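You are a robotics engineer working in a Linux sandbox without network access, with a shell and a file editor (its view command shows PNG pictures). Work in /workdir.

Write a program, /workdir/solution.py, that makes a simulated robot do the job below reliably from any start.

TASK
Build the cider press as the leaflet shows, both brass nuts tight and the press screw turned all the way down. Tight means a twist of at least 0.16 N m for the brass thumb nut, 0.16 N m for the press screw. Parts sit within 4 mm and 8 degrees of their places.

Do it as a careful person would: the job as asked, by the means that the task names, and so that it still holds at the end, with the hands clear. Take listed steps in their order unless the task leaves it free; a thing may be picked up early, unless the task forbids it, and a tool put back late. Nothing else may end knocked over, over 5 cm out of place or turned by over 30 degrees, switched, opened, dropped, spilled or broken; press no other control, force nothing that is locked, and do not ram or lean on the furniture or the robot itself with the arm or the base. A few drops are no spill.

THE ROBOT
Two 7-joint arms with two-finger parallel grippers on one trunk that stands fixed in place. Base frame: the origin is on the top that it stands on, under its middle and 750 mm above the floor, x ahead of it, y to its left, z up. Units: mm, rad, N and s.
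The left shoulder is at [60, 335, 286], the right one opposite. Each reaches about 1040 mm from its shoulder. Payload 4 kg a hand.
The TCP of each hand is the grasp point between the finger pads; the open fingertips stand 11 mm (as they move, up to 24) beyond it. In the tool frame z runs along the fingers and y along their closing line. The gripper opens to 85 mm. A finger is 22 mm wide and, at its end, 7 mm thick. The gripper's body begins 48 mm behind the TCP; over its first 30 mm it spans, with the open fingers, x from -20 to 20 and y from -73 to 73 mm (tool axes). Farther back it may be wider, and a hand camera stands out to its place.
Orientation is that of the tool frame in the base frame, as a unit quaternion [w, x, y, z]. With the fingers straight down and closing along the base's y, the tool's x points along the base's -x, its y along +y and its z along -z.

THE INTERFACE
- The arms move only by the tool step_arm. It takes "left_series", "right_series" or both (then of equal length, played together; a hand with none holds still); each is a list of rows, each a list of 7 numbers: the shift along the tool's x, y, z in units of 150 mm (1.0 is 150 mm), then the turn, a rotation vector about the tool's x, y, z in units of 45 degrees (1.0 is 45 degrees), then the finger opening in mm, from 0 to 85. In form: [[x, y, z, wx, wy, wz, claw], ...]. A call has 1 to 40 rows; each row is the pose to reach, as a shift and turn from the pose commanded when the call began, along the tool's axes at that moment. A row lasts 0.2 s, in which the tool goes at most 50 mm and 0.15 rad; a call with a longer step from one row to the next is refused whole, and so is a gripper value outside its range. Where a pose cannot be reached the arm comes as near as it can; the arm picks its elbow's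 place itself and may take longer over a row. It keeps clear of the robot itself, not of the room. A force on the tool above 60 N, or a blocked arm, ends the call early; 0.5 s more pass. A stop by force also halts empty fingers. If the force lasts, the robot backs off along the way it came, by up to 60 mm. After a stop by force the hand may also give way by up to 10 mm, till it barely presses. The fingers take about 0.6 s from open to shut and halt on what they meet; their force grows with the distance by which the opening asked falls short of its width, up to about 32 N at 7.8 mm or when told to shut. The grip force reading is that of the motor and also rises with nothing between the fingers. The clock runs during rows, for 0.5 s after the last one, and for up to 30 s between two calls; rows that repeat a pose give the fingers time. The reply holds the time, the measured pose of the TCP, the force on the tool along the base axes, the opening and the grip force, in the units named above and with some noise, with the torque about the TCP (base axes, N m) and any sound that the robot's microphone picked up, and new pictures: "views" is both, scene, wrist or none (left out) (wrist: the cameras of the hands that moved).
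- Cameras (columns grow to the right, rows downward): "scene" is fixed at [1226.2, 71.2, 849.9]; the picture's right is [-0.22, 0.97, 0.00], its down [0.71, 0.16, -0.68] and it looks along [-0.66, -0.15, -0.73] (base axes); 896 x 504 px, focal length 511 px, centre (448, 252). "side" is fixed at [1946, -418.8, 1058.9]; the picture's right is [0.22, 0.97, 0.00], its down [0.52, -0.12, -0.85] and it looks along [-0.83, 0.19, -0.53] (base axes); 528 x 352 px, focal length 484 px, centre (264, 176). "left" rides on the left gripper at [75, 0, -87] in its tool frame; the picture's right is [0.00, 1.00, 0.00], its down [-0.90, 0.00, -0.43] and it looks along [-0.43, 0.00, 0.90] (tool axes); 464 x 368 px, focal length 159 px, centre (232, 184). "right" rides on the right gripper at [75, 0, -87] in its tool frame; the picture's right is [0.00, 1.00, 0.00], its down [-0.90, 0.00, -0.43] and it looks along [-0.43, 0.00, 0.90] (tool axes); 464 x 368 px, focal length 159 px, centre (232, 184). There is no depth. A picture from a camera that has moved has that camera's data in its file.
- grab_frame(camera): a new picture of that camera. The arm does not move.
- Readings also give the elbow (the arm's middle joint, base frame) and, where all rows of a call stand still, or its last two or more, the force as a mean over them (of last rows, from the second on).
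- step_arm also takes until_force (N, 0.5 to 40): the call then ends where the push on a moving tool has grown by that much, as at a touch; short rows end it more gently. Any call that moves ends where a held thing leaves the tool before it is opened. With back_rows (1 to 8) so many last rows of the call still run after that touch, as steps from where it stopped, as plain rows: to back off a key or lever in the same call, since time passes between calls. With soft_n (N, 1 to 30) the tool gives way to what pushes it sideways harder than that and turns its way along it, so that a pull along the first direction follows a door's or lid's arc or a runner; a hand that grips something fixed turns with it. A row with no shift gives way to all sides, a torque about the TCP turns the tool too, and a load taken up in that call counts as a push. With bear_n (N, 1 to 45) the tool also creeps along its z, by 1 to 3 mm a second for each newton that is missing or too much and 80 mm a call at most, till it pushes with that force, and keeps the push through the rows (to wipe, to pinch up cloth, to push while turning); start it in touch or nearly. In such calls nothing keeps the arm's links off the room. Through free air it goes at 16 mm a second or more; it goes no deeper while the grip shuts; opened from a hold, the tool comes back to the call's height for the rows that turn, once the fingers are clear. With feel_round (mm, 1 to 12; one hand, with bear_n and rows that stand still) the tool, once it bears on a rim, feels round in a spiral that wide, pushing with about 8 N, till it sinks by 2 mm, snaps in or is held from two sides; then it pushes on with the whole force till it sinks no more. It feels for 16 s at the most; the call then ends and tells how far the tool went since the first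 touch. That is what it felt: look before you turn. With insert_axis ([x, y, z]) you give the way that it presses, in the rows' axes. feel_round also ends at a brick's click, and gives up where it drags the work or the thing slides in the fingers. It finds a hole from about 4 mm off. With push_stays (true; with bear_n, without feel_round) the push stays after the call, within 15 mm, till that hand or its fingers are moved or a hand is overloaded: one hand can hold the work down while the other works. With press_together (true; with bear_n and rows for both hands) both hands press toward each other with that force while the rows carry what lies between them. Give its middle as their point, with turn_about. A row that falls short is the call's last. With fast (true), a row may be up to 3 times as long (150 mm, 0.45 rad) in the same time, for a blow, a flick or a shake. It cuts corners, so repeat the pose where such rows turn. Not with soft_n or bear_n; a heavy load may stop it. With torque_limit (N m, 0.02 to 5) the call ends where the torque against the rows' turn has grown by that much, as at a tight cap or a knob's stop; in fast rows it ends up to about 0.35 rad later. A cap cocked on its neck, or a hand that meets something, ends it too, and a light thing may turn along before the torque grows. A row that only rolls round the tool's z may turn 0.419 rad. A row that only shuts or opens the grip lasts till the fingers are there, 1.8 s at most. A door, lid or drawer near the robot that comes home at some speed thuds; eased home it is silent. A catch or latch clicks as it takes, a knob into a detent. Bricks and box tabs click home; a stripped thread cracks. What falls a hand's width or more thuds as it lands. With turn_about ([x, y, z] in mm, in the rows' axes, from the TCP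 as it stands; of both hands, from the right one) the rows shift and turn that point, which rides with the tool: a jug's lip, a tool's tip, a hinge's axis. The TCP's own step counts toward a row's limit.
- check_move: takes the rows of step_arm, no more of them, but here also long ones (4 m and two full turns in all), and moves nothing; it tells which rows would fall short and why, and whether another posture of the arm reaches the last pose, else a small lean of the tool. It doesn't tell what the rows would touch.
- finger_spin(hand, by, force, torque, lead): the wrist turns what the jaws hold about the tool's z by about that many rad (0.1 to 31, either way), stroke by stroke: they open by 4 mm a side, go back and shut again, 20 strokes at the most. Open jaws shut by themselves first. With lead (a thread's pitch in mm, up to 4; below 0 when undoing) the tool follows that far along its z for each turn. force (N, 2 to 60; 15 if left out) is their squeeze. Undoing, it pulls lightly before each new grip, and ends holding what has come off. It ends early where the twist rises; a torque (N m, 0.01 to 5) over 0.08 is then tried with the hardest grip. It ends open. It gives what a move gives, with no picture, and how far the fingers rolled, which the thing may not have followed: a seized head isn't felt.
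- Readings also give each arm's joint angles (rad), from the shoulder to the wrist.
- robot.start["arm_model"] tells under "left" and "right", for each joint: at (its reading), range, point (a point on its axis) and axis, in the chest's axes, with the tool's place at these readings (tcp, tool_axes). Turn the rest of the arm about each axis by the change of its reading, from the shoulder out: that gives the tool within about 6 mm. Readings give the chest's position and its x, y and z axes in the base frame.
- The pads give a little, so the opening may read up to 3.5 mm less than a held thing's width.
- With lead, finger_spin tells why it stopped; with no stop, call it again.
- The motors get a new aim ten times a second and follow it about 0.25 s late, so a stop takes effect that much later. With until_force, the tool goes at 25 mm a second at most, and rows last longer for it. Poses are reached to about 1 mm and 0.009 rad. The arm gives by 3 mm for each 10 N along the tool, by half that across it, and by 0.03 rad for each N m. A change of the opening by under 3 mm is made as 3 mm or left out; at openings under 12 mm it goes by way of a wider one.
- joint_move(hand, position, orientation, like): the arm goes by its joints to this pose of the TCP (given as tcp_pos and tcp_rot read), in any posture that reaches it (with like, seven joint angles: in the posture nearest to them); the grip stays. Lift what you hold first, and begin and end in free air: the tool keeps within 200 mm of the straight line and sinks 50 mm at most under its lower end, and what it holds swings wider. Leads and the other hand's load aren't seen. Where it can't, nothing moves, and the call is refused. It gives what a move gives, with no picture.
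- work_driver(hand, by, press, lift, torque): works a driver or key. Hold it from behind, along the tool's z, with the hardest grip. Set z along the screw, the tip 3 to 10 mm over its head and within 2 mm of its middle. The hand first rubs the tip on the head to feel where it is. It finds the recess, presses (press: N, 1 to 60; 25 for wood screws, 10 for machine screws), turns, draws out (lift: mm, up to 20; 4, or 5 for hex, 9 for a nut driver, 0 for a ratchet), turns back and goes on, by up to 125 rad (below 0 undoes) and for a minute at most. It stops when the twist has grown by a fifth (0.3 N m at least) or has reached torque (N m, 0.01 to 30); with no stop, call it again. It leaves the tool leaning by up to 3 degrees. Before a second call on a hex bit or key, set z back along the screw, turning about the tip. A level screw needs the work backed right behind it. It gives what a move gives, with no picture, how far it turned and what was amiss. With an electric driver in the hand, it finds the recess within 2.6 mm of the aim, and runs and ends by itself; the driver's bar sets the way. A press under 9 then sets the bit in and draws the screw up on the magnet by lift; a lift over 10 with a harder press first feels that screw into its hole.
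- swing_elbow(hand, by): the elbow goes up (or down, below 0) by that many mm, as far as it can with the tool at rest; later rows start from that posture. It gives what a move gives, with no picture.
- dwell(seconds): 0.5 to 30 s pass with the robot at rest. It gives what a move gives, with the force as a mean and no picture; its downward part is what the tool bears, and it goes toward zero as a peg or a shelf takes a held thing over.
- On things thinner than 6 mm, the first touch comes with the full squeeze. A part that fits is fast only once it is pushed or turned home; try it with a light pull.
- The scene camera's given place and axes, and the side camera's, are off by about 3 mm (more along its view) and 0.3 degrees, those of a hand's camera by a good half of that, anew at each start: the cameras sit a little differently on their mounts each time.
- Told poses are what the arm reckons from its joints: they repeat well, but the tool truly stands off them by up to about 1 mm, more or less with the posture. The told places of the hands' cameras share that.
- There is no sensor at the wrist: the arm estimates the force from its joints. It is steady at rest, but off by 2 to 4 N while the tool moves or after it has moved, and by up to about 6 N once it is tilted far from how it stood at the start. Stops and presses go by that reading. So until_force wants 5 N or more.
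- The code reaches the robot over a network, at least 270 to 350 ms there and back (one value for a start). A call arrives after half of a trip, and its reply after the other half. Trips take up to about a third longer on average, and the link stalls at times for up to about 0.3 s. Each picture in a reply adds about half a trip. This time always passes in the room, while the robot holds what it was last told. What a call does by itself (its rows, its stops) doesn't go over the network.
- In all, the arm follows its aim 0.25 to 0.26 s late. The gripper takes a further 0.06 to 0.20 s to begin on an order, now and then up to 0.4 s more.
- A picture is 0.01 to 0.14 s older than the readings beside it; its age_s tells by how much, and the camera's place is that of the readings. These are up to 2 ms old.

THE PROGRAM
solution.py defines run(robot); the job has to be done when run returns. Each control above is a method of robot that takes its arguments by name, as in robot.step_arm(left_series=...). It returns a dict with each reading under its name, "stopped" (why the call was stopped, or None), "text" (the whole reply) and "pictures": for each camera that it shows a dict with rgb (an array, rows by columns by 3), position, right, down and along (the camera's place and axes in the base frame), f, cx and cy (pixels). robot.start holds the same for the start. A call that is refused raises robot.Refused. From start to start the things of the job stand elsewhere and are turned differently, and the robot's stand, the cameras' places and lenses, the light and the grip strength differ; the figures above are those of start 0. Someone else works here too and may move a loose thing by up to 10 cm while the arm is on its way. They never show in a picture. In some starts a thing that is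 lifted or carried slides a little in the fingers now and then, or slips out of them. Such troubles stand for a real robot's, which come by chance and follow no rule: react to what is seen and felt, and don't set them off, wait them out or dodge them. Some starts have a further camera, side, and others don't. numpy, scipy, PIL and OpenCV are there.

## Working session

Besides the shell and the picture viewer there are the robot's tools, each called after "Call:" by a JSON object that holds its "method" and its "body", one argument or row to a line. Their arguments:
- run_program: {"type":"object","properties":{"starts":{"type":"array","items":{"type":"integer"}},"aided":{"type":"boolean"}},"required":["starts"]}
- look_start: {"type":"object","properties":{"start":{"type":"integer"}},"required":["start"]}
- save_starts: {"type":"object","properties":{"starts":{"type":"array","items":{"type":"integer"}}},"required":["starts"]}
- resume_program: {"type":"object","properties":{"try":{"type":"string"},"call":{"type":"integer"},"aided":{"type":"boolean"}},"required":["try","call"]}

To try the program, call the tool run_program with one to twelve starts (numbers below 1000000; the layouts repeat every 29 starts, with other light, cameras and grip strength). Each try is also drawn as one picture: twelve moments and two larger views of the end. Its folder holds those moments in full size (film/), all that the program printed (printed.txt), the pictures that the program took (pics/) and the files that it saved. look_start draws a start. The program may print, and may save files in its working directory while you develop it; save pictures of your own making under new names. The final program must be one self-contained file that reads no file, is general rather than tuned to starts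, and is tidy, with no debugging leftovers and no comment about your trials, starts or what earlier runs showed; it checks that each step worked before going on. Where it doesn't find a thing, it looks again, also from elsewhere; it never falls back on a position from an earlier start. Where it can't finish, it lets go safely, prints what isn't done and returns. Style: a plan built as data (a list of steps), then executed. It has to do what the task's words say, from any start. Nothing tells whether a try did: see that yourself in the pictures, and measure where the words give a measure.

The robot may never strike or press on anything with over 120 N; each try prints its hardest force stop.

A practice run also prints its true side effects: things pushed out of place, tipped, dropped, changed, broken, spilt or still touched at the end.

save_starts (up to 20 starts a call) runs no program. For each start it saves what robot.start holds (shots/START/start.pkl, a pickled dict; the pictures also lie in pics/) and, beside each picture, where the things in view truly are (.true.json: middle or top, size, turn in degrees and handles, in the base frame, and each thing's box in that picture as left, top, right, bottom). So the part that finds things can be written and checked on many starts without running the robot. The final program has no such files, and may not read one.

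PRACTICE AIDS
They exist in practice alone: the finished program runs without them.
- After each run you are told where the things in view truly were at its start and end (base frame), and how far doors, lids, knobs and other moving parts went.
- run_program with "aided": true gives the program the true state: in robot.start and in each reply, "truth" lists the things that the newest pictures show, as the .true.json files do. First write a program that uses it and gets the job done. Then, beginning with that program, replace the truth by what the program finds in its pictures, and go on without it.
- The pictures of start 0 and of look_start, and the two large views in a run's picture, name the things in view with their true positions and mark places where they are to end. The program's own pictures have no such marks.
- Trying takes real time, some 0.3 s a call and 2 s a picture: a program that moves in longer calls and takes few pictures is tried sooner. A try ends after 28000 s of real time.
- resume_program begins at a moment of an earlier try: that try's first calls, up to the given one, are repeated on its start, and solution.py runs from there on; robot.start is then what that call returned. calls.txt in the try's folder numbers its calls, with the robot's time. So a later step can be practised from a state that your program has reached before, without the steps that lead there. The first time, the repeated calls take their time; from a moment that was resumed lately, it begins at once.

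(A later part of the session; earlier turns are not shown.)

```bash
cd /workdir && cat src/30_vision.py
```

```text
# ---------------------------------------------------------------- seeing

def ramp(values, low, high):
    return np.clip((values - low) / (high - low), 0, 1)


class View:
    """A picture with its camera. Hand is the pose and opening of the gripper that it rides on."""

    def __init__(self, picture, mount=np.eye(4), hand=None):
        axes = np.array([picture[name] for name in ("right", "down", "along")]).T
        self.told = frame(Rotation.from_matrix(axes).as_matrix(), picture["position"])
        self.pose = self.told @ mount
        self.focal, self.middle = picture["f"], np.array([picture["cx"], picture["cy"]]) - 0.5
        self.rgb = np.asarray(picture["rgb"], np.float32)
        self.hand = hand
        self.layers = {}

    @property
    def eye(self):
        return self.pose[:3, 3]

    def project(self, points, pose=None):
        local = carry(inverse(self.pose if pose is None else pose), points)
        return self.middle + self.focal * local[..., :2] / np.maximum(local[..., 2:], 1)

    def mm_per_pixel(self, point):
        return max((point - self.eye) @ self.pose[:3, 2], 20) / self.focal

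    def sees(self, points):
        """Which points are in the picture and not behind the hand."""
        pixels = self.project(points)
        seen = np.all((pixels > 2) & (pixels < np.array(self.rgb.shape[1::-1]) - 3), -1)
        if self.hand:
            into_hand = inverse(self.hand[0])
            seen &= ~hidden_by(finger_solids(self.hand[1]), carry(into_hand, points), carry(into_hand, self.eye), 1.0)
        return seen

    def layer(self, name):
        if name not in self.layers:
            self.layers[name] = np.asarray(LAYERS[name](self), np.float32)
        return self.layers[name]

    def sample(self, name, pixels):
        flat = np.asarray(pixels, np.float32).reshape(-1, 2)
        image = self.layer(name)
        grid = np.resize(flat, (len(flat) // 1024 + 1, 1024, 2))
        values = cv2.remap(image, grid, None, cv2.INTER_LINEAR)
        return values.reshape((-1,) + image.shape[2:])[:len(flat)].reshape(pixels.shape[:-1] + image.shape[2:])


def smooth_layer(view):
    return cv2.GaussianBlur(view.rgb, (0, 0), 0.6)


def red_layer(view):
    r, g, b = cv2.split(view.layer("smooth"))
    return ramp((r - g - 1.5 * np.maximum(g - b, 0)) / (r + 30), 0.05, 0.25)


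def dark_layer(view):
    r, g, b = cv2.split(view.layer("smooth"))
    return ramp(np.maximum(r, g), 125, 75) * ramp((r - b) / (r + 40), 0.35, 0.2)


def warm_layer(view):
    r, g, b = cv2.split(view.layer("smooth"))
    return ramp((r - b) / (r + 15), 0.3, 0.65) * (1 - view.layer("red"))


def slope_layer(view):
    """The change of each colour along the rows and along the columns."""
    return np.dstack([cv2.Scharr(view.layer("smooth"), -1, *order, scale=1 / 32) for order in ((1, 0), (0, 1))])


def grain_layer(view):
    """The direction of edges as a doubled angle, of unit length where they are clear."""
    across, down = np.split(view.layer("slope"), 2, -1)
    xx, yy, xy = (across ** 2).sum(-1), (down ** 2).sum(-1), (across * down).sum(-1)
    floor = 5 + 0.03 * view.layer("smooth").max(-1)
    return np.dstack([xx - yy, 2 * xy]) / (xx + yy + floor ** 2)[..., None]


LAYERS = {"smooth": smooth_layer, "red": red_layer, "dark": dark_layer, "warm": warm_layer,
          "slope": slope_layer, "grain": grain_layer}


def table_grid(step):
    """Points on the table within the arms' reach."""
    xs, ys = np.meshgrid(np.arange(60, 1000, step), np.arange(-520, 560, step), indexing="ij")
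    return np.stack([xs, ys, 0 * xs], -1).astype(float)


def colour_map(views, colour, points):
    """How much each point has this colour, as a mean over the views that see it."""
    flat = points.reshape(-1, 3)
    weights = np.array([view.sees(flat) for view in views])
    values = np.array([view.sample(colour, view.project(flat)) for view in views])
    return ((weights * values).sum(0) / np.maximum(weights.sum(0), 1)).reshape(points.shape[:-1])


def find_press(views):
    """The rough pose of the press, by the shape of its red tray; None if it is not seen."""
    step = 4
    grid = table_grid(step)
    red = colour_map(views, "red", grid + 28 * Z).astype(np.float32)
    ticks = np.arange(-136, 137, step)
    patch = np.stack(np.meshgrid(ticks, ticks, [25.0], indexing="ij"), -1)[:, :, 0]
    best_match, best_pose = 0.45, None
    for yaw in np.arange(0, 360, 3) * DEG:
        shape = (distance_to(TRAY, carry(turn(-Z * yaw), patch)) < 0) & (np.hypot(patch[..., 0], patch[..., 1]) > 48)
        match = cv2.matchTemplate(red + 1e-3 * np.indices(red.shape, np.float32).sum(0) % 2e-3,
                                  shape.astype(np.float32), cv2.TM_CCOEFF_NORMED)
        place = np.array(np.unravel_index(match.argmax(), match.shape)) + len(ticks) // 2
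        if match.max() > best_match:
            best_match, best_pose = match.max(), shift(grid[tuple(place)]) @ turn(Z * yaw)
    return best_pose


def find_sieve_holes(view, press, reach):
    """Which of the sieve's holes are seen, and at which pixels; they may be off by reach (mm)."""
    scale = view.mm_per_pixel(carry(press, SIEVE_TOP * Z))
    size = max(0.9, 1.2 / scale)
    spots = ndimage.gaussian_laplace(np.log(view.rgb.mean(-1) + 20), size) * size ** 2
    view.layers["spots"] = np.clip(spots, -0.05, 0.05).astype(np.float32)
    ticks = np.arange(-reach, reach + 0.1, 0.75)
    offsets = np.stack(np.meshgrid(ticks, ticks, [0.0]), -1).reshape(-1, 1, 3)
    trials = np.concatenate([carry(press, carry(turn(Z * yaw), SIEVE_HOLES) + offsets)
                             for yaw in np.arange(-reach, reach + 0.1, 1.5) * 0.7 * DEG])
    holes = trials[view.sample("spots", view.project(trials)).sum(1).argmax()]
    seen, found = [], []
    for index in np.flatnonzero(view.sees(holes)):
        column, row = np.round(view.project(holes[index])).astype(int)
        down, across = np.unravel_index(spots[row - 1:row + 2, column - 1:column + 2].argmax(), (3, 3))
        around = spots[row + down - 2:row + down + 1, column + across - 2:column + across + 1]
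        if around.shape == (3, 3) and around[1, 1] >= max(around.max(), 0.012):
            seen.append(index)
            found.append([column + across - 1 + peak_offset(*around[1]), row + down - 1 + peak_offset(*around[:, 1])])
    return np.array(seen, int), np.reshape(found, (-1, 2))


def peak_offset(before, at, after):
    return np.clip((after - before) / 2 / np.maximum(2 * at - before - after, 1e-9), -1, 1)


def fit_sieve(views, press, mount, reach, mount_play=1e-3):
    """The press's pose and the camera's error on its mount, from the sieve's holes; None if too few fit."""
    sightings = [(view, *find_sieve_holes(view, press, reach)) for view in views]
    sightings = [sighting for sighting in sightings if len(sighting[1]) >= 10]
    if len(sightings) < 0.7 * len(views):
        return None

    def poses(values):
        return press @ shift(*values[:2], 0) @ turn(Z * values[2]), mount @ twist(values[3:])

    def misses(values):
        new_press, new_mount = poses(values)
        return np.concatenate([(view.project(carry(new_press, SIEVE_HOLES[seen]), view.told @ new_mount) - found).ravel()
                               for view, seen, found in sightings]
                              + [values[3:] / mount_play / np.repeat([4.0, 0.008], 3)])

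    fit = optimize.least_squares(misses, np.zeros(9), loss="soft_l1", f_scale=0.25, x_scale="jac")
    return poses(fit.x) if np.percentile(np.abs(fit.fun), 75) < 0.45 else None


Outline = namedtuple("Outline", "points normals inward")


def outline(solids, pose, view, screens=()):
    """The edges that the view should show: points in the part's frame, their normals in the picture,
    and the side on which the part lies (0 where it lies on both). Screens are (pose, solids) in the way."""
    eye = carry(inverse(pose), view.eye)
    scale = view.mm_per_pixel(pose[:3, 3])
    points, ways = [], []
    for solid in solids:
        own, way = map(np.concatenate, zip(*solid.edges(eye, max(2.0, 2.2 * scale))))
        others = [other for other in solids if other is not solid]
        free = distance_to(others, own) > 0.05 if others else np.ones(len(own), bool)
        points.append(own[free])
        ways.append(way[free])
    points, ways = np.concatenate(points), np.concatenate(ways)
    sight = unit(eye - points)
    keep = ~hidden_by(solids, points, eye, -0.2) & (np.abs((sight * ways).sum(1)) < 0.97)
    keep &= view.sees(carry(pose, points))
    for screen_pose, screen in screens:
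        into = inverse(screen_pose)
        keep &= ~hidden_by(screen, carry(into @ pose, points), carry(into, view.eye), 0.5)
    points, ways, sight = points[keep], ways[keep], sight[keep]
    pixels = view.project(carry(pose, points))
    normals = unit(view.project(carry(pose, points + 0.1 * ways)) - pixels) @ np.array([[0, 1], [-1, 0]])
    aside = unit(np.cross(ways, sight))
    aside *= np.sign(((view.project(carry(pose, points + 0.1 * aside)) - pixels) * normals).sum(1))[:, None]
    covered = [hidden_by(solids, eye + 3 * (points + side * aside - eye), eye, 0) for side in (1.2, -1.2)]
    return Outline(points, normals, covered[0].astype(int) - covered[1])


def match_edges(view, pixels, normals, inward, colour, reach):
    """How far along each normal the best edge lies, and how clear it is."""
    steps = np.arange(-reach - 0.5, reach + 0.6, 0.5)
    track = pixels[:, None] + steps[:, None] * normals[:, None]
    ahead, behind = (view.sample("smooth", track + side * normals[:, None]) for side in (0.7, -0.7))
    strength = np.linalg.norm(ahead - behind, axis=-1)
    doubled = np.stack([normals[:, 0] ** 2 - normals[:, 1] ** 2, 2 * normals[:, 0] * normals[:, 1]], -1)
    clear = np.maximum((view.sample("grain", track) * doubled[:, None]).sum(-1), 0)
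    if colour:
        inside, outside = (view.sample(colour, track + side * (inward[:, None] * normals)[:, None]) for side in (1.5, -1.5))
        clear *= np.where(inward[:, None], ramp(inside - outside, -0.6, 0.3), 0.5)
    peak = (strength[:, 1:-1] >= strength[:, :-2]) & (strength[:, 1:-1] >= strength[:, 2:])
    merit = peak * (clear * np.sqrt(strength) * np.exp(-0.8 * (steps / reach) ** 2))[:, 1:-1]
    rows, best = np.arange(len(pixels)), merit.argmax(1) + 1
    offsets = steps[best] + 0.5 * peak_offset(*(strength[rows, best + k] for k in (-1, 0, 1)))
    return offsets, clear[rows, best] * (merit.max(1) > 0)


Fit = namedtuple("Fit", "pose support")


def refine(kind, pose, views, play, reaches=(3.5, 2.5, 2, 1.5, 1.5), screens=()):
    """Moves the part's model until its edges lie on those of the pictures. Play is how far it may be off
    along and about its own axes. Support is the share of its edges that are then borne out."""
    start, support = pose, 0.0
    firmness = np.diag(np.r_[1 / np.square(play), 1 / 0.3 ** 2])
    for reach in reaches:
        slopes, offsets, clears = [], [], []
        for view in views:
            points, normals, inward = outline(kind.solids, pose, view, screens)
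            if len(points) < 6:
                continue
            pixels = view.project(carry(pose, points))
            offset, clear = match_edges(view, pixels, normals, inward, kind.colour, reach)
            pull = np.stack([((view.project(carry(pose, points + 0.01 * axis)) - pixels) * normals).sum(1) / 0.01
                             for axis in np.eye(3)], 1)
            slopes.append(np.c_[pull, np.cross(points, pull), inward])
            offsets.append(offset)
            clears.append(clear)
        if not slopes:
            return Fit(start, 0.0)
        slopes, offsets, clears = map(np.concatenate, (slopes, offsets, clears))
        moved, step = np.r_[untwist(inverse(start) @ pose), 0], np.zeros(7)
        for tolerance in np.geomspace(reach, 0.25 * reach, 5):
            weights = clears / (1 + ((offsets - slopes @ step) / tolerance) ** 2) ** 2
            step = np.linalg.solve(slopes.T * weights @ slopes + firmness, slopes.T * weights @ offsets - firmness @ moved)
        pose = pose @ twist(step[:6])
        support = np.mean(ramp(clears, 0.05, 0.4) * np.exp(-((offsets - slopes @ step) / 0.7) ** 2))
    return Fit(pose, support)
```

```bash
cd /workdir && cat src/40_arm.py src/50_bench.py src/dev_common.py
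```

```text
# ---------------------------------------------------------------- moving

UPPER_ARM, FOREARM, WRIST_TO_TCP = 421.0, 314.0, 310.0


def between(start, end, share, whole_turns=0):
    """The pose at this share of the way: the tool's axis swings evenly while the tool rolls about it."""
    lean = swing(start[:3, 2], end[:3, 2])
    rolled = (lean[:3, :3] @ start[:3, :3]).T @ end[:3, 0]
    pose = turn(untwist(lean)[3:] * share) @ frame(start[:3, :3]) @ turn(Z * share * (heading(rolled) + 2 * np.pi * whole_turns))
    return frame(pose[:3, :3], start[:3, 3] + share * (end[:3, 3] - start[:3, 3]))


class Arm:
    """One arm with its hand and camera."""

    def __init__(self, robot, side):
        self.robot, self.side = robot, side
        model = robot.start["arm_model"][side]
        self.shoulder = np.add(robot.start["chest position"], model["point"][1])
        self.roll_sense = np.sign(np.dot(model["axis"][6], model["tool_axes"][2]))
        self.mount = np.eye(4)
        self.read(robot.start)
        self.aim, self.doubt = self.pose, 0.5
        self.opening = min(self.width, 85.0)

    def read(self, reply):
        w, x, y, z = reply[self.side + "_tcp_rot"]
        self.pose = frame(Rotation.from_quat([x, y, z, w]).as_matrix(), reply[self.side + "_tcp_pos"])
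        self.width = reply[self.side + "_grip_width"]
        self.force = np.array(reply[self.side + "_force"])
        self.joints = np.array(reply[self.side + "_joint angles"])
        self.reply = reply

    def view(self, reply=None):
        """The hand camera's picture in this reply, else a new one."""
        reply = reply or self.robot.grab_frame(camera=self.side)
        return View(reply["pictures"][self.side], self.mount, (self.pose, self.width))

    def posture(self, pose):
        """With the elbow up: the distance from shoulder to wrist, the wrist's bend and its roll."""
        axis = pose[:3, 2]
        reach = pose[:3, 3] - WRIST_TO_TCP * axis - self.shoulder
        length = np.linalg.norm(reach)
        opening = np.arccos(np.clip((length ** 2 + FOREARM ** 2 - UPPER_ARM ** 2) / (2 * length * FOREARM), -1, 1))
        forearm = carry(turn(unit(np.cross(Z, reach)) * opening), unit(reach))
        return length, angle_between(forearm, axis), -heading(pose[:3, :3].T @ forearm)

    def ease(self, pose):
        """How well the arm reaches this pose: below 0 not at all, 1 with room to spare."""
        length, bend, roll = self.posture(pose)
        return min(1, (722 - length) / 60, (length - 255) / 30, (bend - 0.3) / 0.3, (1.95 - bend) / 0.2,
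                   (2.75 - abs(roll)) / 0.5)

    def leg(self, start, end, stride, roll=None):
        """Poses from start to end, rolling the way that keeps the wrist off its stop."""
        if roll is None:
            roll = self.posture(start)[2]
        plain = heading((swing(start[:3, 2], end[:3, 2])[:3, :3] @ start[:3, :3]).T @ end[:3, 0])
        turns = round((self.posture(end)[2] - roll - plain) / (2 * np.pi))
        turned = np.hypot(plain + 2 * np.pi * turns, angle_between(start[:3, 2], end[:3, 2]))
        count = max(1, int(np.ceil(max(np.linalg.norm(end[:3, 3] - start[:3, 3]) / stride, turned / 0.14))))
        return [between(start, end, (k + 1) / count, turns) for k in range(count)]

    def path(self, stops, stride=40.0):
        """Poses from the present aim through the stops."""
        poses, roll = [self.aim], self.joints[6] * self.roll_sense
        for stop in stops:
            poses += self.leg(poses[-1], stop, stride, roll)
            roll = None
        return poses[1:]

    def play(self, poses, look=False, **options):
        """Runs through the poses, in as many calls as it takes. Returns why it stopped early, or None."""
        while poses:
            moves = [untwist(inverse(self.aim) @ pose) for pose in poses[:40]]
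            count = next((k for k, move in enumerate(moves) if np.linalg.norm(move[3:]) > 2.8), len(moves))
            rows = [[*(move[:3] / 150).tolist(), *(move[3:] / (45 * DEG)).tolist(), float(self.opening)]
                    for move in moves[:count]]
            end, poses = poses[count - 1], poses[count:]
            reply = self.robot.step_arm(views="wrist" if look and not poses else "none",
                                        **{self.side + "_series": rows}, **options)
            self.follow(reply, end, yielding=bool({"bear_n", "soft_n"} & set(options)))
            if reply["stopped"]:
                return reply["stopped"]
        return None

    def follow(self, reply, wanted=None, yielding=False):
        """Keeps track of the pose that the arm is commanded to, from which the next rows count."""
        self.read(reply)
        off = None if wanted is None else untwist(inverse(wanted) @ self.pose)
        if off is None or yielding or reply["stopped"] or np.abs(off / np.repeat([3, 0.03], 3)).max() > 1:
            self.aim, self.doubt = self.pose, 1.0
        else:
            self.doubt = min(1.0, self.doubt + np.linalg.norm(wanted[:3, 3] - self.aim[:3, 3]) / 800)
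            self.aim = wanted @ twist(off * self.doubt)
            self.doubt = max(0.2, self.doubt / (1 + self.doubt))

    def move(self, *stops, stride=40.0, look=False, **options):
        poses = self.path(stops, stride)
        return self.play(poses + poses[-1:] * look, look, **options)

    def grip(self, opening, look=False):
        self.opening = opening
        return self.play([self.aim], look)


# ---------------------------------------------------------------- keeping clear

WRIST_SKIN = skin_of(WRIST_SOLIDS, 13)


def hand_skin(width, load=None):
    """Points on the hand and on its load (kind, pose in the hand), each with the room to keep round it."""
    parts = [(WRIST_SKIN, 5.0), (skin_of(finger_solids(width), 5.5), 0.0)]
    if load:
        parts.append((carry(load[1], skin_of(load[0].solids, 6)), 0.0))
    return np.concatenate([np.c_[points, np.full(len(points), room)] for points, room in parts])


class Bench:
    """What is known to stand where: name -> (pose, solids)."""

    def __init__(self):
        self.things = {}

    def room(self, skin, poses, ignore=(), enough=20.0):
        """The least distance between the skin, at any of these poses, and the table or a thing on it."""
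        points = np.concatenate([carry(pose, skin[:, :3]) for pose in poses])
        keep = np.tile(skin[:, 3], len(poses))
        low = points[:, 2] < 300
        points, keep = points[low], keep[low]
        least = enough if "table" in ignore else np.min(points[:, 2] - keep, initial=enough)
        for name, (pose, solids) in self.things.items():
            if name in ignore or not len(points):
                continue
            local = carry(inverse(pose), points)
            bounds = Block(*np.stack([local.min(0), local.max(0)], 1))
            for solid in solids:
                if solid.within(bounds, least + 5):
                    least = min(least, (solid.distance(local) - keep).min())
        return least

import pickle
np.set_printoptions(precision=2, suppress=True, linewidth=200)
LOG = open("log.txt", "w", buffering=1)
def log(*a): print(*a, file=LOG)
VIEWS = []
def keep(tag, v, **k):
    VIEWS.append(dict(tag=tag, told=v.told, pose=v.pose, rgb=v.rgb.astype("u1"), hand=v.hand, f=v.focal, **k)); return v
def camera_at(eye, yaw, lean=0.0):
    pose = pointing_down(yaw) @ turn(Y * lean)
    return frame(pose[:3, :3], eye - pose[:3, :3] @ CAMERA_PLACE)
def up(p, h=230): return shift(0, 0, max(0, h - p[2, 3])) @ p
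def said(A): return A.reply["text"].split("\n")
def calib(robot, A, press):
    vs = []
    out = heading(press[:3, 3] - A.shoulder)
    sgn = np.sign(A.joints[6] * A.roll_sense)
    A.move(shift(0, 0, 330 - A.pose[2, 3]) @ A.aim)
    B = Bench(); B.things["press"] = (press, FIXTURES)
    B.things["any"] = (np.eye(4), [Block((-1000,2000),(-1000,1000),(0,95))])
    skin = hand_skin(20)
    for k, (h, yaw) in enumerate(((340, -110), (220, -100), (220, 0), (220, 100))):
        pose = camera_at(carry(press, (0, 0, h)), out + sgn * yaw * DEG)
        while B.room(skin, [pose]) < 12: pose = shift(0, 0, 10) @ pose
        A.move(up(A.aim), up(pose), pose, look=True)
        vs.append(A.view(A.reply))
        if k == 0: A.follow(robot.swing_elbow(hand=A.side, by=200))
    fit = fit_sieve(vs[:1], press, A.mount, 12)
    press, A.mount = fit_sieve(vs, fit[0], A.mount, 6, 1)
    log("FIT", A.side, untwist(press).tolist(), untwist(A.mount).tolist())
    return press
PARK = {"left": shift(400, 440, 380) @ pointing_down(-1.0), "right": shift(400, -440, 380) @ pointing_down(1.0)}

READINGS = ("time_s", "left_", "right_", "chest ")
class Proxy:
    def __init__(self, robot, first=0):
        self.r, self.n, self.Refused = robot, first, robot.Refused
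        self.start = dict(robot.start)
        if "arm_model" not in self.start: self.start["arm_model"] = ARM_MODEL
    def __getattr__(self, name):
        def call(**k):
            out = getattr(self.r, name)(**k)
            self.n += 1
            extra = [l for l in out["text"].split("\n") if l and not l.startswith(READINGS) and "joints allow" not in l and "stops so far" not in l and "changed by as much" not in l and l != "taken"]
            if extra: log("   #%d %s t=%s" % (self.n, name, out.get("time_s")), " | ".join(extra)[:420])
            return out
        return call
ARM_MODEL = {'left': {'point': [[60.0, 330.0, -128.3], [60.2, 335.4, 0.0], [137.9, 338.2, 195.6], [211.5, 329.7, 392.7], [363.7, 191.9, 356.4], [442.9, 124.2, 337.2], [442.9, 124.2, 169.7]], 'axis': [[0.0, 0.0, -1.0], [0.0458, 0.999, 0.0], [0.3678, -0.0169, 0.9297], [0.6003, 0.7679, -0.2236], [0.7486, -0.6378, -0.181], [0.6487, 0.761, 0.001], [0.0007, 0.0007, -1.0]], 'tool_axes': [[-1.0, -0.0022, -0.0007], [-0.0022, 1.0, 0.0007], [0.0007, 0.0007, -1.0]]}, 'right': {'point': [[60.0, -330.0, -128.3], [56.1, -333.7, 0.0], [131.1, -421.6, 176.0], [207.6, -500.8, 355.4], [368.2, -367.9, 351.0], [451.4, -302.4, 346.9], [451.6, -302.1, 179.5]], 'axis': [[0.0, 0.0, 1.0], [0.7236, 0.6903, 0.0], [-0.3785, 0.3968, -0.8363], [-0.5011, 0.6718, 0.5455], [-0.786, -0.6171, 0.0379], [-0.6175, 0.7866, -0.0005], [-0.002, -0.001, 1.0]], 'tool_axes': [[-1.0, -0.001, -0.002], [-0.001, 1.0, 0.001], [0.002, 0.001, -1.0]]}}
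def look(A, tag, pose, **k):
    A.move(up(A.aim, 260), up(pose, 260), pose, look=True)
    return keep(tag, A.view(A.reply), **k)
def rel(press, pose): return untwist(inverse(press) @ pose) * [1,1,1,1/DEG,1/DEG,1/DEG]
def run(robot):
    robot = Proxy(robot, FIRST)
    try: trial(robot)
    finally: pickle.dump(VIEWS, open("views.pkl", "wb"))
```

```bash
cd /workdir && cat src/dev_t3.py src/dev_t4.py src/dev_t5.py src/dev_t6.py src/dev_t7.py; cat tmp/dv.py tmp/ut.py tmp/views.py tmp/show.py
```

```text
FIRST = 144
def trial(robot):
    L, R = Arm(robot, "left"), Arm(robot, "right")
    press = twist(np.array([484.6, 11.2, 0, 0, 0, 0.7854]))
    L.mount = twist(np.array([0.1976, 0.1193, -1.6837, 0.00076, 0.0042, 0.00081]))
    R.mount = twist(np.array([-1.825, 0.968, 1.551, -0.0027, 0.0016, 0.0004]))
    A = L
    A.grip(14, look=True); keep("hooprel", A.view(A.reply))
    A.move(shift(0, 0, 60) @ A.aim, stride=15, look=True); v = keep("hoopup", A.view(A.reply))
    for z in (91, 100, 108):
        fit = refine(HOOP, press @ shift(0, 0, z), [v], [.5, .5, 8, .03, .03, .01], screens=[(press, POSTS)]); log("hoop", rel(press, fit.pose), fit.support)
    def pick(kind, pose, g, opening, play):
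        A.opening = opening
        v1 = look(A, kind.name + "1", shift(0, 0, 110) @ pose @ g)
        A.move(shift(0, 0, 45) @ pose @ g, look=True); v2 = keep(kind.name + "2", A.view(A.reply))
        fit = refine(kind, pose, [v1, v2], play, (6, 4, 2.5, 2, 1.5)); pose = fit.pose
        log(kind.name, rel(press, pose), fit.support, A.posture(pose @ g))
        A.move(pose @ g, stride=10); A.grip(0)
        held = inverse(A.pose) @ pose
        A.move(shift(0, 0, 70) @ A.aim, stride=10, look=True)
        v = keep(kind.name + "lift", A.view(A.reply), held=held)
        fit = refine(kind, A.pose @ held, [v], [2, 2, 2, .03, .03, .03]); log("in hand", A.width, rel(A.pose @ held, fit.pose), fit.support, A.force, A.reply["left_wrist_torque"])
        return held, inverse(A.pose) @ fit.pose
    def put(kind, held, seat, rise, opening):
        hov = shift(0, 0, rise) @ seat @ inverse(held)
        A.move(up(A.aim, 290), up(hov, 290), shift(0, 0, 15) @ hov)
        A.move(hov, look=True); keep(kind.name + "hov", A.view(A.reply), held=held)
        A.move(shift(0, 0, -5) @ seat @ inverse(held), stride=5, until_force=7, look=True)
        keep(kind.name + "down", A.view(A.reply), held=held)
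        z = rel(press, A.pose @ held)
        log(kind.name, "at", z, A.force, robot.n)
        if z[2] - seat[2, 3] > 4: return False
        A.grip(opening)
        A.move(shift(0, 0, 70) @ A.aim, stride=15, look=True); keep(kind.name + "up", A.view(A.reply))
        return True
    g = shift(0, 0, 58) @ pointing_down(np.pi) @ shift(0, 0, -fingertip(30))
    held, _ = pick(PLUNGER, shift(322, -60, 9) @ turn(Z * 45 * DEG), g, 48, [4, 4, .3, .003, .003, .001])
    if not put(PLUNGER, held, press @ shift(0, 0, 42), 80, 40): return
    g = shift(0, 0, 8) @ pointing_down(-np.pi / 2) @ turn(Y * -20 * DEG) @ shift(0, 0, 5 - fingertip(32))
    cap = shift(792, 101, 9) @ turn(Z * 45 * DEG)
    if A.posture(cap @ g)[0] > 730: g = shift(0, 0, 8) @ pointing_down(-np.pi / 2) @ turn(Y * 20 * DEG) @ shift(0, 0, 5 - fingertip(32))
    held, _ = pick(CAP, cap, g, 50, [4, 4, .3, .003, .003, .001])
    if not put(CAP, held, press @ shift(0, 0, 118.5), 18, 44): return
    g = shift(0, 0, 3) @ pointing_down(np.pi) @ shift(0, 0, -fingertip(34))
    held, seen = pick(BEAM, shift(716, 154.5, 9) @ turn(Z * 45 * DEG), g, 52, [4, 4, .3, .003, .003, .05])
    if not put(BEAM, seen, press @ shift(0, 0, 149), 33, 46): return
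    robot.grab_frame(camera="scene")
FIRST = 176
NA, NB = (852, 144, 10), (810, 266, 10)
def trial(robot):
    L, R = Arm(robot, "left"), Arm(robot, "right")
    press = twist(np.array([484.6, 11.2, 0, 0, 0, 0.7854]))
    L.mount = twist(np.array([0.1976, 0.1193, -1.6837, 0.00076, 0.0042, 0.00081]))
    R.mount = twist(np.array([-1.825, 0.968, 1.551, -0.0027, 0.0016, 0.0004]))
    A = L; A.opening = 60
    for name, c in (("B", NB), ("A", NA)):
        az = heading(np.array(c) - A.shoulder)
        for k, (yaw, lean, h, back) in enumerate(((0, 25, 70, 0), (0, 35, 45, 25), (60, 25, 70, 0), (-60, 25, 70, 0))):
            out = np.array([np.cos(az), np.sin(az), 0])
            pose = shift(np.array(c) - back * out + h * Z) @ turn(np.cross(out, Z) * lean * DEG) @ pointing_down(az + yaw * DEG)
            A.move(up(A.aim, 130) if k else up(A.aim, 230), up(pose, 130) if k else up(pose, 230), pose, look=True); keep(name + str(k), A.view(A.reply))
    A.move(up(A.aim, 200), PARK["left"])
    A = R; A.opening = 60
    c = carry(press, (-185, -45, 20))
    for k, (yaw, lean, h, du, dv) in enumerate(((45, 0, 125, -40, -10), (-45, 0, 125, 0, 50), (135, 10, 125, 0, -70), (90, 0, 130, -30, -50))):
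        pose = shift(carry(press, (-185 + du, -45 + dv, h))) @ pointing_down(yaw * DEG) @ turn(Y * lean * DEG)
        A.move(up(A.aim, 230), up(pose, 230), pose, look=True); keep("S" + str(k), A.view(A.reply))
    A.move(up(A.aim, 300), PARK["right"])
FIRST = 191
def trial(robot):
    L, R = Arm(robot, "left"), Arm(robot, "right")
    press = twist(np.array([484.6, 11.2, 0, 0, 0, 0.7854]))
    L.mount = twist(np.array([0.1976, 0.1193, -1.6837, 0.00076, 0.0042, 0.00081]))
    A = L
    for name, c, yaw, post in (("B", (812.8, 266, 12.3), 45, 86), ("A", (853.7, 147.5, 12.3), -45, -86)):
        A.opening = 46
        at = shift(c) @ pointing_down(yaw * DEG) @ turn(Y * 28 * DEG) @ shift(0, 0, 5 - fingertip(30))
        log(A.posture(at))
        A.move(up(A.aim, 230), up(at @ shift(0, 0, -40), 150), at @ shift(0, 0, -40))
        A.move(at, stride=10, look=True); keep(name + "at", A.view(A.reply))
        A.grip(0); log("w", A.width, A.force)
        A.move(shift(0, 0, 50) @ A.aim, stride=15, look=True); keep(name + "lift", A.view(A.reply))
        spot = carry(press, (290, 20, 9) if name == "B" else (260, 0, 9))
        put = shift(spot + 16 * Z) @ pointing_down(yaw * DEG) @ turn(Y * 40 * DEG) @ shift(0, 0, 5 - fingertip(30))
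        A.move(shift(0, 0, 40) @ put, shift(0, 0, 8) @ put)
        A.move(shift(0, 0, -15) @ put, stride=4, until_force=6); log("touch", A.pose[2, 3] - put[2, 3])
        A.grip(46)
        A.move(shift(0, 0, 40) @ A.aim)
        g = shift(0, 0, 2) @ pointing_down(-np.pi / 2) @ shift(0, 0, -fingertip(30))
        nut = shift(spot) @ turn(Z * 45 * DEG)
        A.move(shift(0, 0, 40) @ nut @ g, look=True); v = keep(name + "staged", A.view(A.reply))
        fits = [refine(NUT, nut @ shift(x, y, 0), [v], [4, 4, .1, .003, .003, .001], (5, 3, 2, 1.5)) for x in (-6, 0, 6) for y in (-6, 0, 6)]
        fit = max(fits, key=lambda f: f.support); nut = fit.pose; log("staged", rel(press, nut), fit.support)
        A.move(nut @ g, stride=10); A.grip(0); held = inverse(A.pose) @ nut
        A.move(shift(0, 0, 60) @ A.aim, look=True); v = keep(name + "held", A.view(A.reply), held=held)
        fit = refine(NUT, A.pose @ held, [v], [2, 2, 1, .01, .01, .001]); log("in hand", A.width, untwist(inverse(A.pose) @ fit.pose)[:3], untwist(held)[:3], fit.support)
        held[1, 3] = 0
        seat = press @ shift(post, 0, POST_TOP)
        hov = shift(0, 0, 8) @ seat @ inverse(held)
        A.move(up(A.aim, 260), up(hov, 260), hov, look=True); keep(name + "hov", A.view(A.reply), held=held)
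        A.move(shift(0, 0, -20) @ hov, stride=3, until_force=6, look=True); keep(name + "down", A.view(A.reply), held=held)
        log("nut at", rel(press, A.pose @ held), A.force, robot.n)
        for k in range(4):
            r = robot.finger_spin(hand="left", by=25, force=15, torque=0.25, lead=1.25); A.follow(r)
            log("spun", rel(press, A.pose @ held), A.force, A.width, r["stopped"])
            keep(name + "spin%d" % k, A.view())
            if r["stopped"] or "twist" in r["text"]: break
        A.opening = 44
        A.move(shift(0, 0, 50) @ A.aim, look=True); keep(name + "up", A.view(A.reply))
FIRST = 233
def trial(robot):
    L, R = Arm(robot, "left"), Arm(robot, "right")
    press = twist(np.array([484.6, 11.2, 0, 0, 0, 0.7854]))
    R.mount = twist(np.array([-1.825, 0.968, 1.551, -0.0027, 0.0016, 0.0004]))
    L.move(up(L.aim, 330), PARK["left"])
    A = R; A.opening = 70
    B = Bench(); B.things['p'] = (press, FIXTURES + [Block((-105, 105), (-68, 68), (0, 185))])
    ax = unit(np.array([.14, .99, 0.0])); screw = press @ frame(np.array([np.cross(Z, ax), Z, ax]).T, (-189.6, -74.1, 32.5))
    opts = []
    for flip in (0, 1):
        g = shift(0, 0, 55) @ turn(-X * 45 * DEG) @ pointing_down(np.pi / 2 + np.pi * flip) @ shift(0, 0, 11 - fingertip(54))
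        for az in range(0, 360, 15):
            seat = press @ shift(-165, -70, 9) @ turn(Z * az * DEG)
            opts.append((min(A.ease(screw @ g), A.ease(seat @ g), B.room(hand_skin(70), [screw @ g, seat @ g]) / 10), flip, az, g, seat))
    opts.sort(key=lambda o: -o[0]); log([o[:3] for o in opts[:8]])
    _, _, _, g, seat = opts[0]
    at = screw @ g
    A.move(up(A.aim, 300), up(at @ shift(0, 0, -60), 250), at @ shift(0, 0, -60), look=True); keep("pre", A.view(A.reply))
    A.move(at, stride=10, look=True); keep("at", A.view(A.reply))
    A.grip(0); log("w", A.width, A.force); held = inverse(A.pose) @ screw
    A.move(shift(0, 0, 90) @ A.aim, stride=15, look=True); v = keep("lift", A.view(A.reply), held=held)
    fit = refine(SCREW, A.pose @ held, [v], [2, 2, 2, .05, .05, .1]); log("in hand", rel(A.pose @ held, fit.pose), fit.support)
    hov = shift(0, 0, 36) @ seat @ inverse(held)
    A.move(up(A.aim, 260), up(hov, 260), hov, look=True, stride=25); keep("hov", A.view(A.reply), held=held)
    A.move(shift(0, 0, -42) @ hov, stride=4, until_force=6, look=True); keep("down", A.view(A.reply), held=held)
    z = rel(press, A.pose @ held); log("screw at", z)
    if z[2] > 25: return
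    A.grip(70); A.move(A.aim @ shift(0, 0, -50), stride=15)
    g = shift(0, 0, 48) @ pointing_down(0) @ shift(0, 0, -fingertip(49))
    seat = min((seat @ turn(Z * k * 60 * DEG) for k in range(6)), key=lambda s: abs(A.posture(s @ g)[2]) + 10 * (B.room(hand_skin(70), [s @ g]) < 5))
    A.move(up(A.aim, 220), up(seat @ g, 220), shift(0, 0, 40) @ seat @ g, look=True); v = keep("stand", A.view(A.reply))
    fit = refine(SCREW, seat, [v], [1, 1, 3, .05, .05, .1]); log("stand", rel(seat, fit.pose), fit.support)
    screw = fit.pose
    A.move(screw @ g, stride=10); A.grip(0); held = inverse(A.pose) @ screw; log("w", A.width)
    A.move(shift(0, 0, 70) @ A.aim, stride=10, look=True); v = keep("held", A.view(A.reply), held=held)
    fit = refine(SCREW, A.pose @ held, [v], [2, 2, 2, .05, .05, .1]); log("in hand", rel(A.pose @ held, fit.pose), fit.support)
    held = inverse(g)
    seat = press @ shift(0, 0, 169) @ turn(Z * (heading(A.pose[:3, 0]) - .7854))
    hov = shift(0, 0, 8) @ seat @ g
    A.move(up(A.aim, 290), up(hov, 290), hov, look=True); keep("hov2", A.view(A.reply), held=held)
    A.move(shift(0, 0, -35) @ hov, stride=3, until_force=6, look=True); keep("down2", A.view(A.reply), held=held)
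    log("screw at", rel(press, A.pose @ held), robot.n)
    for k in range(9):
        r = robot.finger_spin(hand="right", by=31, force=15, torque=0.25, lead=1.5); A.follow(r)
        log("spun", rel(press, A.pose @ held), A.force, A.width, r["stopped"])
        keep("spin%d" % k, A.view())
        if r["stopped"]: break
    A.opening = 70
    A.move(shift(0, 0, 50) @ A.aim, look=True); keep("up", A.view(A.reply))
    A.move(up(A.aim, 330), PARK["right"])
FIRST = 0
def trial(robot):
    L, R = Arm(robot, "left"), Arm(robot, "right")
    press = find_press([View(p, hand=(a.pose, a.width) if a else None) for p, a in
             ((p, {"left": L, "right": R}.get(n)) for n, p in robot.start["pictures"].items())])
    L.opening = R.opening = 24
    L.move(up(L.aim, 330), PARK["left"])
    press = calib(robot, R, press)
    def truth(r):
        t = r["truth"]; return t["things"] if isinstance(t, dict) else t
    first = truth(robot.start)
    log("start", [(t["name"], t["centre"]) for t in first if t["name"] != "oak stave"])
    staves = sorted([t for t in first if t["name"] == "oak stave"], key=lambda t: -carry(inverse(press), t["centre"])[0] // 20)
    A = R
    for n, k in enumerate((0, 11, 5, 6, 1, 2, 3, 4, 7)):
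        slot = press @ turn(Z * SLOT_ANGLES[k]) @ shift(SLOT_RADIUS, 0, SLOT_FLOOR)
        src = shift(np.array(staves[n]["centre"]) - 44 * Z) @ turn(Z * 45 * DEG)
        away = {0: 1, 11: -1, 5: -1, 6: 1}.get(k, 0)
        best = None
        for flip in (0, 1):
            seat = slot @ turn(Z * np.pi * flip)
            s = away * (1 - 2 * flip)
            g = shift(0, 3 * s, 88 - 11) @ turn(-X * s * 7 * DEG) @ pointing_down(-np.pi / 2) @ shift(0, 0, 11 - fingertip(10))
            e = abs(R.posture(seat @ g)[2])
            if best is None or e < best[0]: best = (e, seat, g)
        _, seat, g = best
        at = src @ g
        R.opening = 24
        R.move(up(R.aim, 220), up(at, 220), shift(0, 0, 45) @ at)
        R.move(at, stride=12); R.grip(0); w = R.width
        held = inverse(R.pose) @ src
        hov = shift(0, 0, 20) @ seat @ inverse(held)
        s = R.move(shift(0, 0, 40) @ R.aim, stride=15); z1 = R.pose[2, 3]
        s = s or R.move(up(R.aim, 290), up(hov, 290), shift(0, 0, 30) @ hov)
        want = carry(R.pose @ held, (0, 0, 44))
        T = truth(robot.grab_frame(camera="scene"))
        t = min((t for t in T if t["name"] == "oak stave"), key=lambda t: np.linalg.norm(np.array(t["centre"]) - want))
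        log(n, "w", w, R.width, "off(tool)", R.pose[:3, :3].T @ (np.array(t["centre"]) - want), "tilt", t.get("tilt"), "tcp", R.pose[:3, 3], s)
        if s or R.width < 5:
            log("  odd", [(t["centre"], t["tilt"]) for t in T if t["name"] == "oak stave" and t["tilt"] > 3]); R.move(up(R.aim, 250), look=True); continue
        R.move(hov, stride=10)
        s = R.move(shift(0, 0, -4) @ seat @ inverse(held), stride=5, until_force=7)
        log("    at", untwist(inverse(seat) @ R.pose @ held)[:3])
        R.grip(18)
        R.move(shift(0, 0, 40) @ R.aim, stride=15)
    R.move(up(R.aim, 330), PARK["right"])
    log("end", [(t["name"], t["centre"]) for t in truth(robot.grab_frame(camera="scene")) if t["name"] != "oak stave"])
import sys,pickle,json,time,glob; sys.path.insert(0,'/workdir/tmp')
for _f in sorted(glob.glob('/workdir/src/[1-9][0-9]_*.py')): exec(compile(open(_f).read(),_f,'exec'))
from ut import load, sheet
from PIL import Image, ImageDraw
np.set_printoptions(precision=2,suppress=True,linewidth=200)
CAMF=frame(np.array([[0,1,0],[-.9025,0,-.4306],[-.4306,0,.9025]]).T,CAMERA_PLACE)
def mk(d):
    t=d['told']; h,w=d['rgb'].shape[:2]
    v=View(dict(right=t[:3,0],down=t[:3,1],along=t[:3,2],position=t[:3,3],f=d['f'],cx=w/2,cy=h/2,rgb=d['rgb']),hand=d['hand']); v.pose=d['pose']; return v
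def overlay(view,items,centre=None,half=None,size=300,screens=(),layer=None):
    # items: list of (solids,pose)
    pts=[view.project(carry(p,outline(s,p,view,screens).points)) for s,p in items]
    allp=np.concatenate(pts) if pts else np.zeros((0,2))
    if centre is None: c=(allp.min(0)+allp.max(0))/2 if len(allp) else view.middle
    else: c=view.project(centre)
    if half is None: half=max(20,np.ptp(allp,axis=0).max()*.62) if len(allp) else 100
    k=size/2/half
    M=np.array([[k,0,size/2-k*c[0]],[0,k,size/2-k*c[1]]])
    src=view.rgb if layer is None else np.dstack([view.layer(layer)*255]*3)
    im=np.clip(cv2.warpAffine(src,M,(size,size),flags=cv2.INTER_CUBIC),0,255).astype('u1')
    for i,P in enumerate(pts):
        for q in P*k+M[:,2]: cv2.circle(im,(int(q[0]*16),int(q[1]*16)),14,[(0,255,255),(255,0,255),(0,255,0),(0,80,255)][i%4],-1,cv2.LINE_AA,4)
    return im
def dimfit(make,x0,pose,views,play,step=.5,colour='warm'):
    # Gauss-Newton on dimensions through the mean signed edge offsets
    def cost(x):
        k=Kind('x',make(x),colour); f=refine(k,pose,views,play,(2,1.5)); tot=0;n=0
        for v in views:
            P,N,I=outline(k.solids,f.pose,v)
            if len(P)<6: continue
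            o,c=match_edges(v,v.project(carry(f.pose,P)),N,I,colour,2)
            tot+=(ramp(c,.05,.4)*np.exp(-(o/.8)**2)).sum(); n+=len(P)
        return tot/n,f.pose
    x=np.array(x0,float); best,pose=cost(x)
    for st in (2*step,step,step/2):
        for rep in range(3):
            ch=False
            for i in range(len(x)):
                for s in (st,-st):
                    y=x.copy(); y[i]+=s; c,p=cost(y)
                    if c>best: best,x,pose,ch=c,y,p,True; break
            if not ch: break
    return x,best,pose
import json, numpy as np, cv2, glob, pickle
from PIL import Image, ImageDraw
def load(path):
    path=path[:-4] if path.endswith('.png') else path
    d=json.load(open(path+'.json'))
    d={k:(np.array(v) if isinstance(v,list) else v) for k,v in d.items()}
    d['rgb']=np.array(Image.open(path+'.png').convert('RGB')); return d
def ray(p,u,v):
    r=p['along']+p['right']*(u-p['cx'])/p['f']+p['down']*(v-p['cy'])/p['f']; return r/np.linalg.norm(r)
def tri(l):
    A=np.zeros((3,3));b=np.zeros(3)
    for p,u,v in l:
        r=ray(p,u,v);M=np.eye(3)-np.outer(r,r);A+=M;b+=M@p['position']
    return np.linalg.solve(A,b)
def atz(p,u,v,z):
    r=ray(p,u,v); return p['position']+r*(z-p['position'][2])/r[2]
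def sheet(ims,cols,path,labels=None):
    ims=[Image.fromarray(np.asarray(i)) if not isinstance(i,Image.Image) else i for i in ims]
    w=max(i.width for i in ims);h=max(i.height for i in ims)
    W=Image.new('RGB',(w*cols,h*((len(ims)+cols-1)//cols)))
    for k,i in enumerate(ims):
        i=i.convert('RGB')
        if labels: ImageDraw.Draw(i).text((3,3),str(labels[k]),fill=(0,255,255),font_size=16,stroke_width=1,stroke_fill=(0,0,0))
        W.paste(i,((k%cols)*w,(k//cols)*h))
    W.save(path)
import sys; sys.path.insert(0,'/workdir/tmp')
from ut import *
import re
run=sys.argv[1]; pat=sys.argv[2] if len(sys.argv)>2 else '.'; crop=list(map(int,sys.argv[3].split(','))) if len(sys.argv)>3 else None
d=sorted(glob.glob(f'/workdir/runs/{run}*'))[-1] if run!='last' else sorted(glob.glob('/workdir/runs/*'))[-1]
V=[v for v in pickle.load(open(d+'/views.pkl','rb')) if re.search(pat,v['tag'])]
ims=[Image.fromarray(v['rgb']) for v in V]
if crop: ims=[i.crop(crop) for i in ims]
cols=2 if len(ims)<=4 else 3 if len(ims)<=6 else 4 if len(ims)<=16 else 6
w=1480//cols
sheet([i.resize((w,int(i.height*w/i.width)),Image.LANCZOS) for i in ims],cols,'/workdir/tmp/a.png',[v['tag'] for v in V])
import sys; sys.path.insert(0,'/workdir/tmp')
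from ut import *
run=sys.argv[1]; names=sys.argv[3:]; k=float(sys.argv[2])
ims=[]
for n in names:
    crop=None
    if ':' in n: n,c=n.split(':'); crop=list(map(int,c.split(',')))
    i=Image.open(glob.glob(f'/workdir/runs/{run}*/pics/{n}*.png')[0]).convert('RGB')
    if crop: i=i.crop(crop)
    ims.append(i.resize((int(i.width*k),int(i.height*k)),Image.LANCZOS))
sheet(ims,max(1,min(len(ims),1500//max(i.width for i in ims))),'/workdir/tmp/a.png',names)
```

View /workdir/start0/pics/000_scene.png

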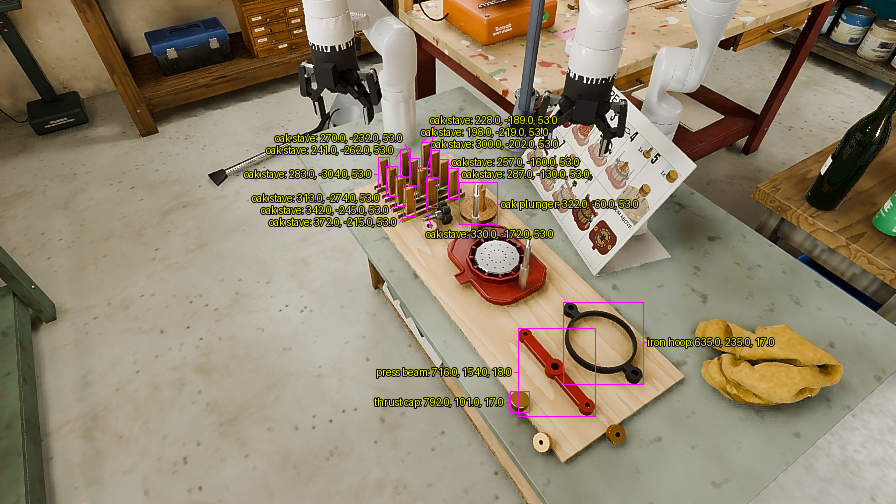

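```bash
cd /workdir && ls runs runs/013* runs/014* shots/0 shots/0/pics | head -100; cat shots/0/pics/*scene.true.json | head -60
```

```text
runs:
003_start0
004_start0
005_start0
006_start0
006_start4
007_start0
008_start0
009_start0
010_start0
011_start0
012_start0
013_start0
014_start1
014_start10
014_start2
014_start3
014_start4
014_start5
014_start7
014_start8

runs/013_start0:
calls.txt
film
film.png
log.txt
pics
printed.txt
solution.py
views.pkl

runs/014_start1:
calls.txt
film
film.png
log.txt
pics
printed.txt
solution.py
views.pkl

runs/014_start10:
calls.txt
film
film.png
log.txt
pics
printed.txt
solution.py
views.pkl

runs/014_start2:
calls.txt
film
film.png
log.txt
pics
printed.txt
solution.py
views.pkl

runs/014_start3:
calls.txt
film
film.png
log.txt
pics
printed.txt
solution.py
views.pkl

runs/014_start4:
calls.txt
film
film.png
log.txt
pics
printed.txt
solution.py
views.pkl

runs/014_start5:
calls.txt
film
film.png
log.txt
pics
printed.txt
solution.py
views.pkl

runs/014_start7:
calls.txt
film
film.png
log.txt
pics
printed.txt
solution.py
{"time_s": 0.0, "things": [{"name": "oak stave", "centre": [283.0, -304.0, 53.0], "size": [10.0, 22.0, 88.0], "yaw": 45.0, "tilt": 0, "foot_top_z": [9.0, 97.0], "box": [378, 157, 389, 187]}, {"name": "oak stave", "centre": [313.0, -274.0, 53.0], "size": [10.0, 22.0, 88.0], "yaw": 45.0, "tilt": 0, "foot_top_z": [9.0, 97.0], "box": [386, 166, 397, 196]}, {"name": "oak stave", "centre": [342.0, -245.0, 53.0], "size": [10.0, 22.0, 88.0], "yaw": 45.0, "tilt": 0, "foot_top_z": [9.0, 97.0], "box": [395, 176, 405, 206]}, {"name": "oak stave", "centre": [372.0, -215.0, 53.0], "size": [10.0, 22.0, 88.0], "yaw": 45.0, "tilt": 0, "foot_top_z": [9.0, 97.0], "box": [403, 185, 415, 216]}, {"name": "oak stave", "centre": [241.0, -262.0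, 53.0], "size": [10.0, 22.0, 88.0], "yaw": 45.0, "tilt": 0, "foot_top_z": [9.0, 97.0], "box": [400, 149, 410, 177]}, {"name": "oak stave", "centre": [270.0, -232.0, 53.0], "size": [10.0, 22.0, 88.0], "yaw": 45.0, "tilt": 0, "foot_top_z": [9.0, 97.0], "box": [409, 158, 419, 186]}, {"name": "oak stave", "centre": [300.0, -202.0, 53.0], "size": [10.0, 22.0, 88.0], "yaw": 45.0, "tilt": 0, "foot_top_z": [9.0, 97.0], "box": [417, 167, 427, 197]}, {"name": "oak stave", "centre": [330.0, -172.0, 53.0], "size": [10.0, 22.0, 88.0], "yaw": 45.0, "tilt": 0, "foot_top_z": [9.0, 97.0], "box": [426, 177, 437, 207]}, {"name": "oak stave", "centre": [198.0, -219.0, 53.0], "size": [10.0, 22.0, 88.0], "yaw": 45.0, "tilt": 0, "foot_top_z": [9.0, 97.0], "box": [421, 142, 431, 169]}, {"name": "oak stave", "centre": [228.0, -189.0, 53.0], "size": [10.0, 22.0, 88.0], "yaw": 45.0, "tilt": 0, "foot_top_z": [9.0, 97.0], "box": [430, 150, 439, 178]}, {"name": "oak stave", "centre": [257.0, -160.0, 53.0], "size": [10.0, 22.0, 88.0], "yaw": 45.0, "tilt": 0, "foot_top_z": [9.0, 97.0], "box": [439, 159, 448, 189]}, {"name": "oak stave", "centre": [287.0, -130.0, 53.0], "size": [10.0, 22.0, 88.0], "yaw": 45.0, "tilt": 0, "foot_top_z": [9.0, 97.0], "box": [448, 168, 458, 198]}, {"name": "iron hoop", "centre": [635.0, 235.0, 17.0], "size": [199.0, 132.0, 16.0], "yaw": 45.0, "tilt": 0, "foot_top_z": [9.0, 25.0], "box": [563, 302, 643, 384]}, {"name": "oak plunger", "centre": [322.0, -60.0, 53.0], "size": [90.0, 90.0, 88.0], "yaw": 45.0, "tilt": 0, "foot_top_z": [9.0, 97.0], "box": [459, 182, 497, 224]}, {"name": "thrust cap", "centre": [792.0, 101.0, 17.0], "size": [32.0, 32.0, 16.0], "yaw": 62.0, "tilt": 0, "foot_top_z": [9.0, 25.0], "box": [510, 391, 529, 412]}, {"name": "press beam", "centre": [716.0,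 154.0, 18.0], "size": [198.0, 34.0, 18.0], "yaw": 45.0, "tilt": 0, "foot_top_z": [9.0, 27.0], "box": [518, 328, 595, 416]}]}
```

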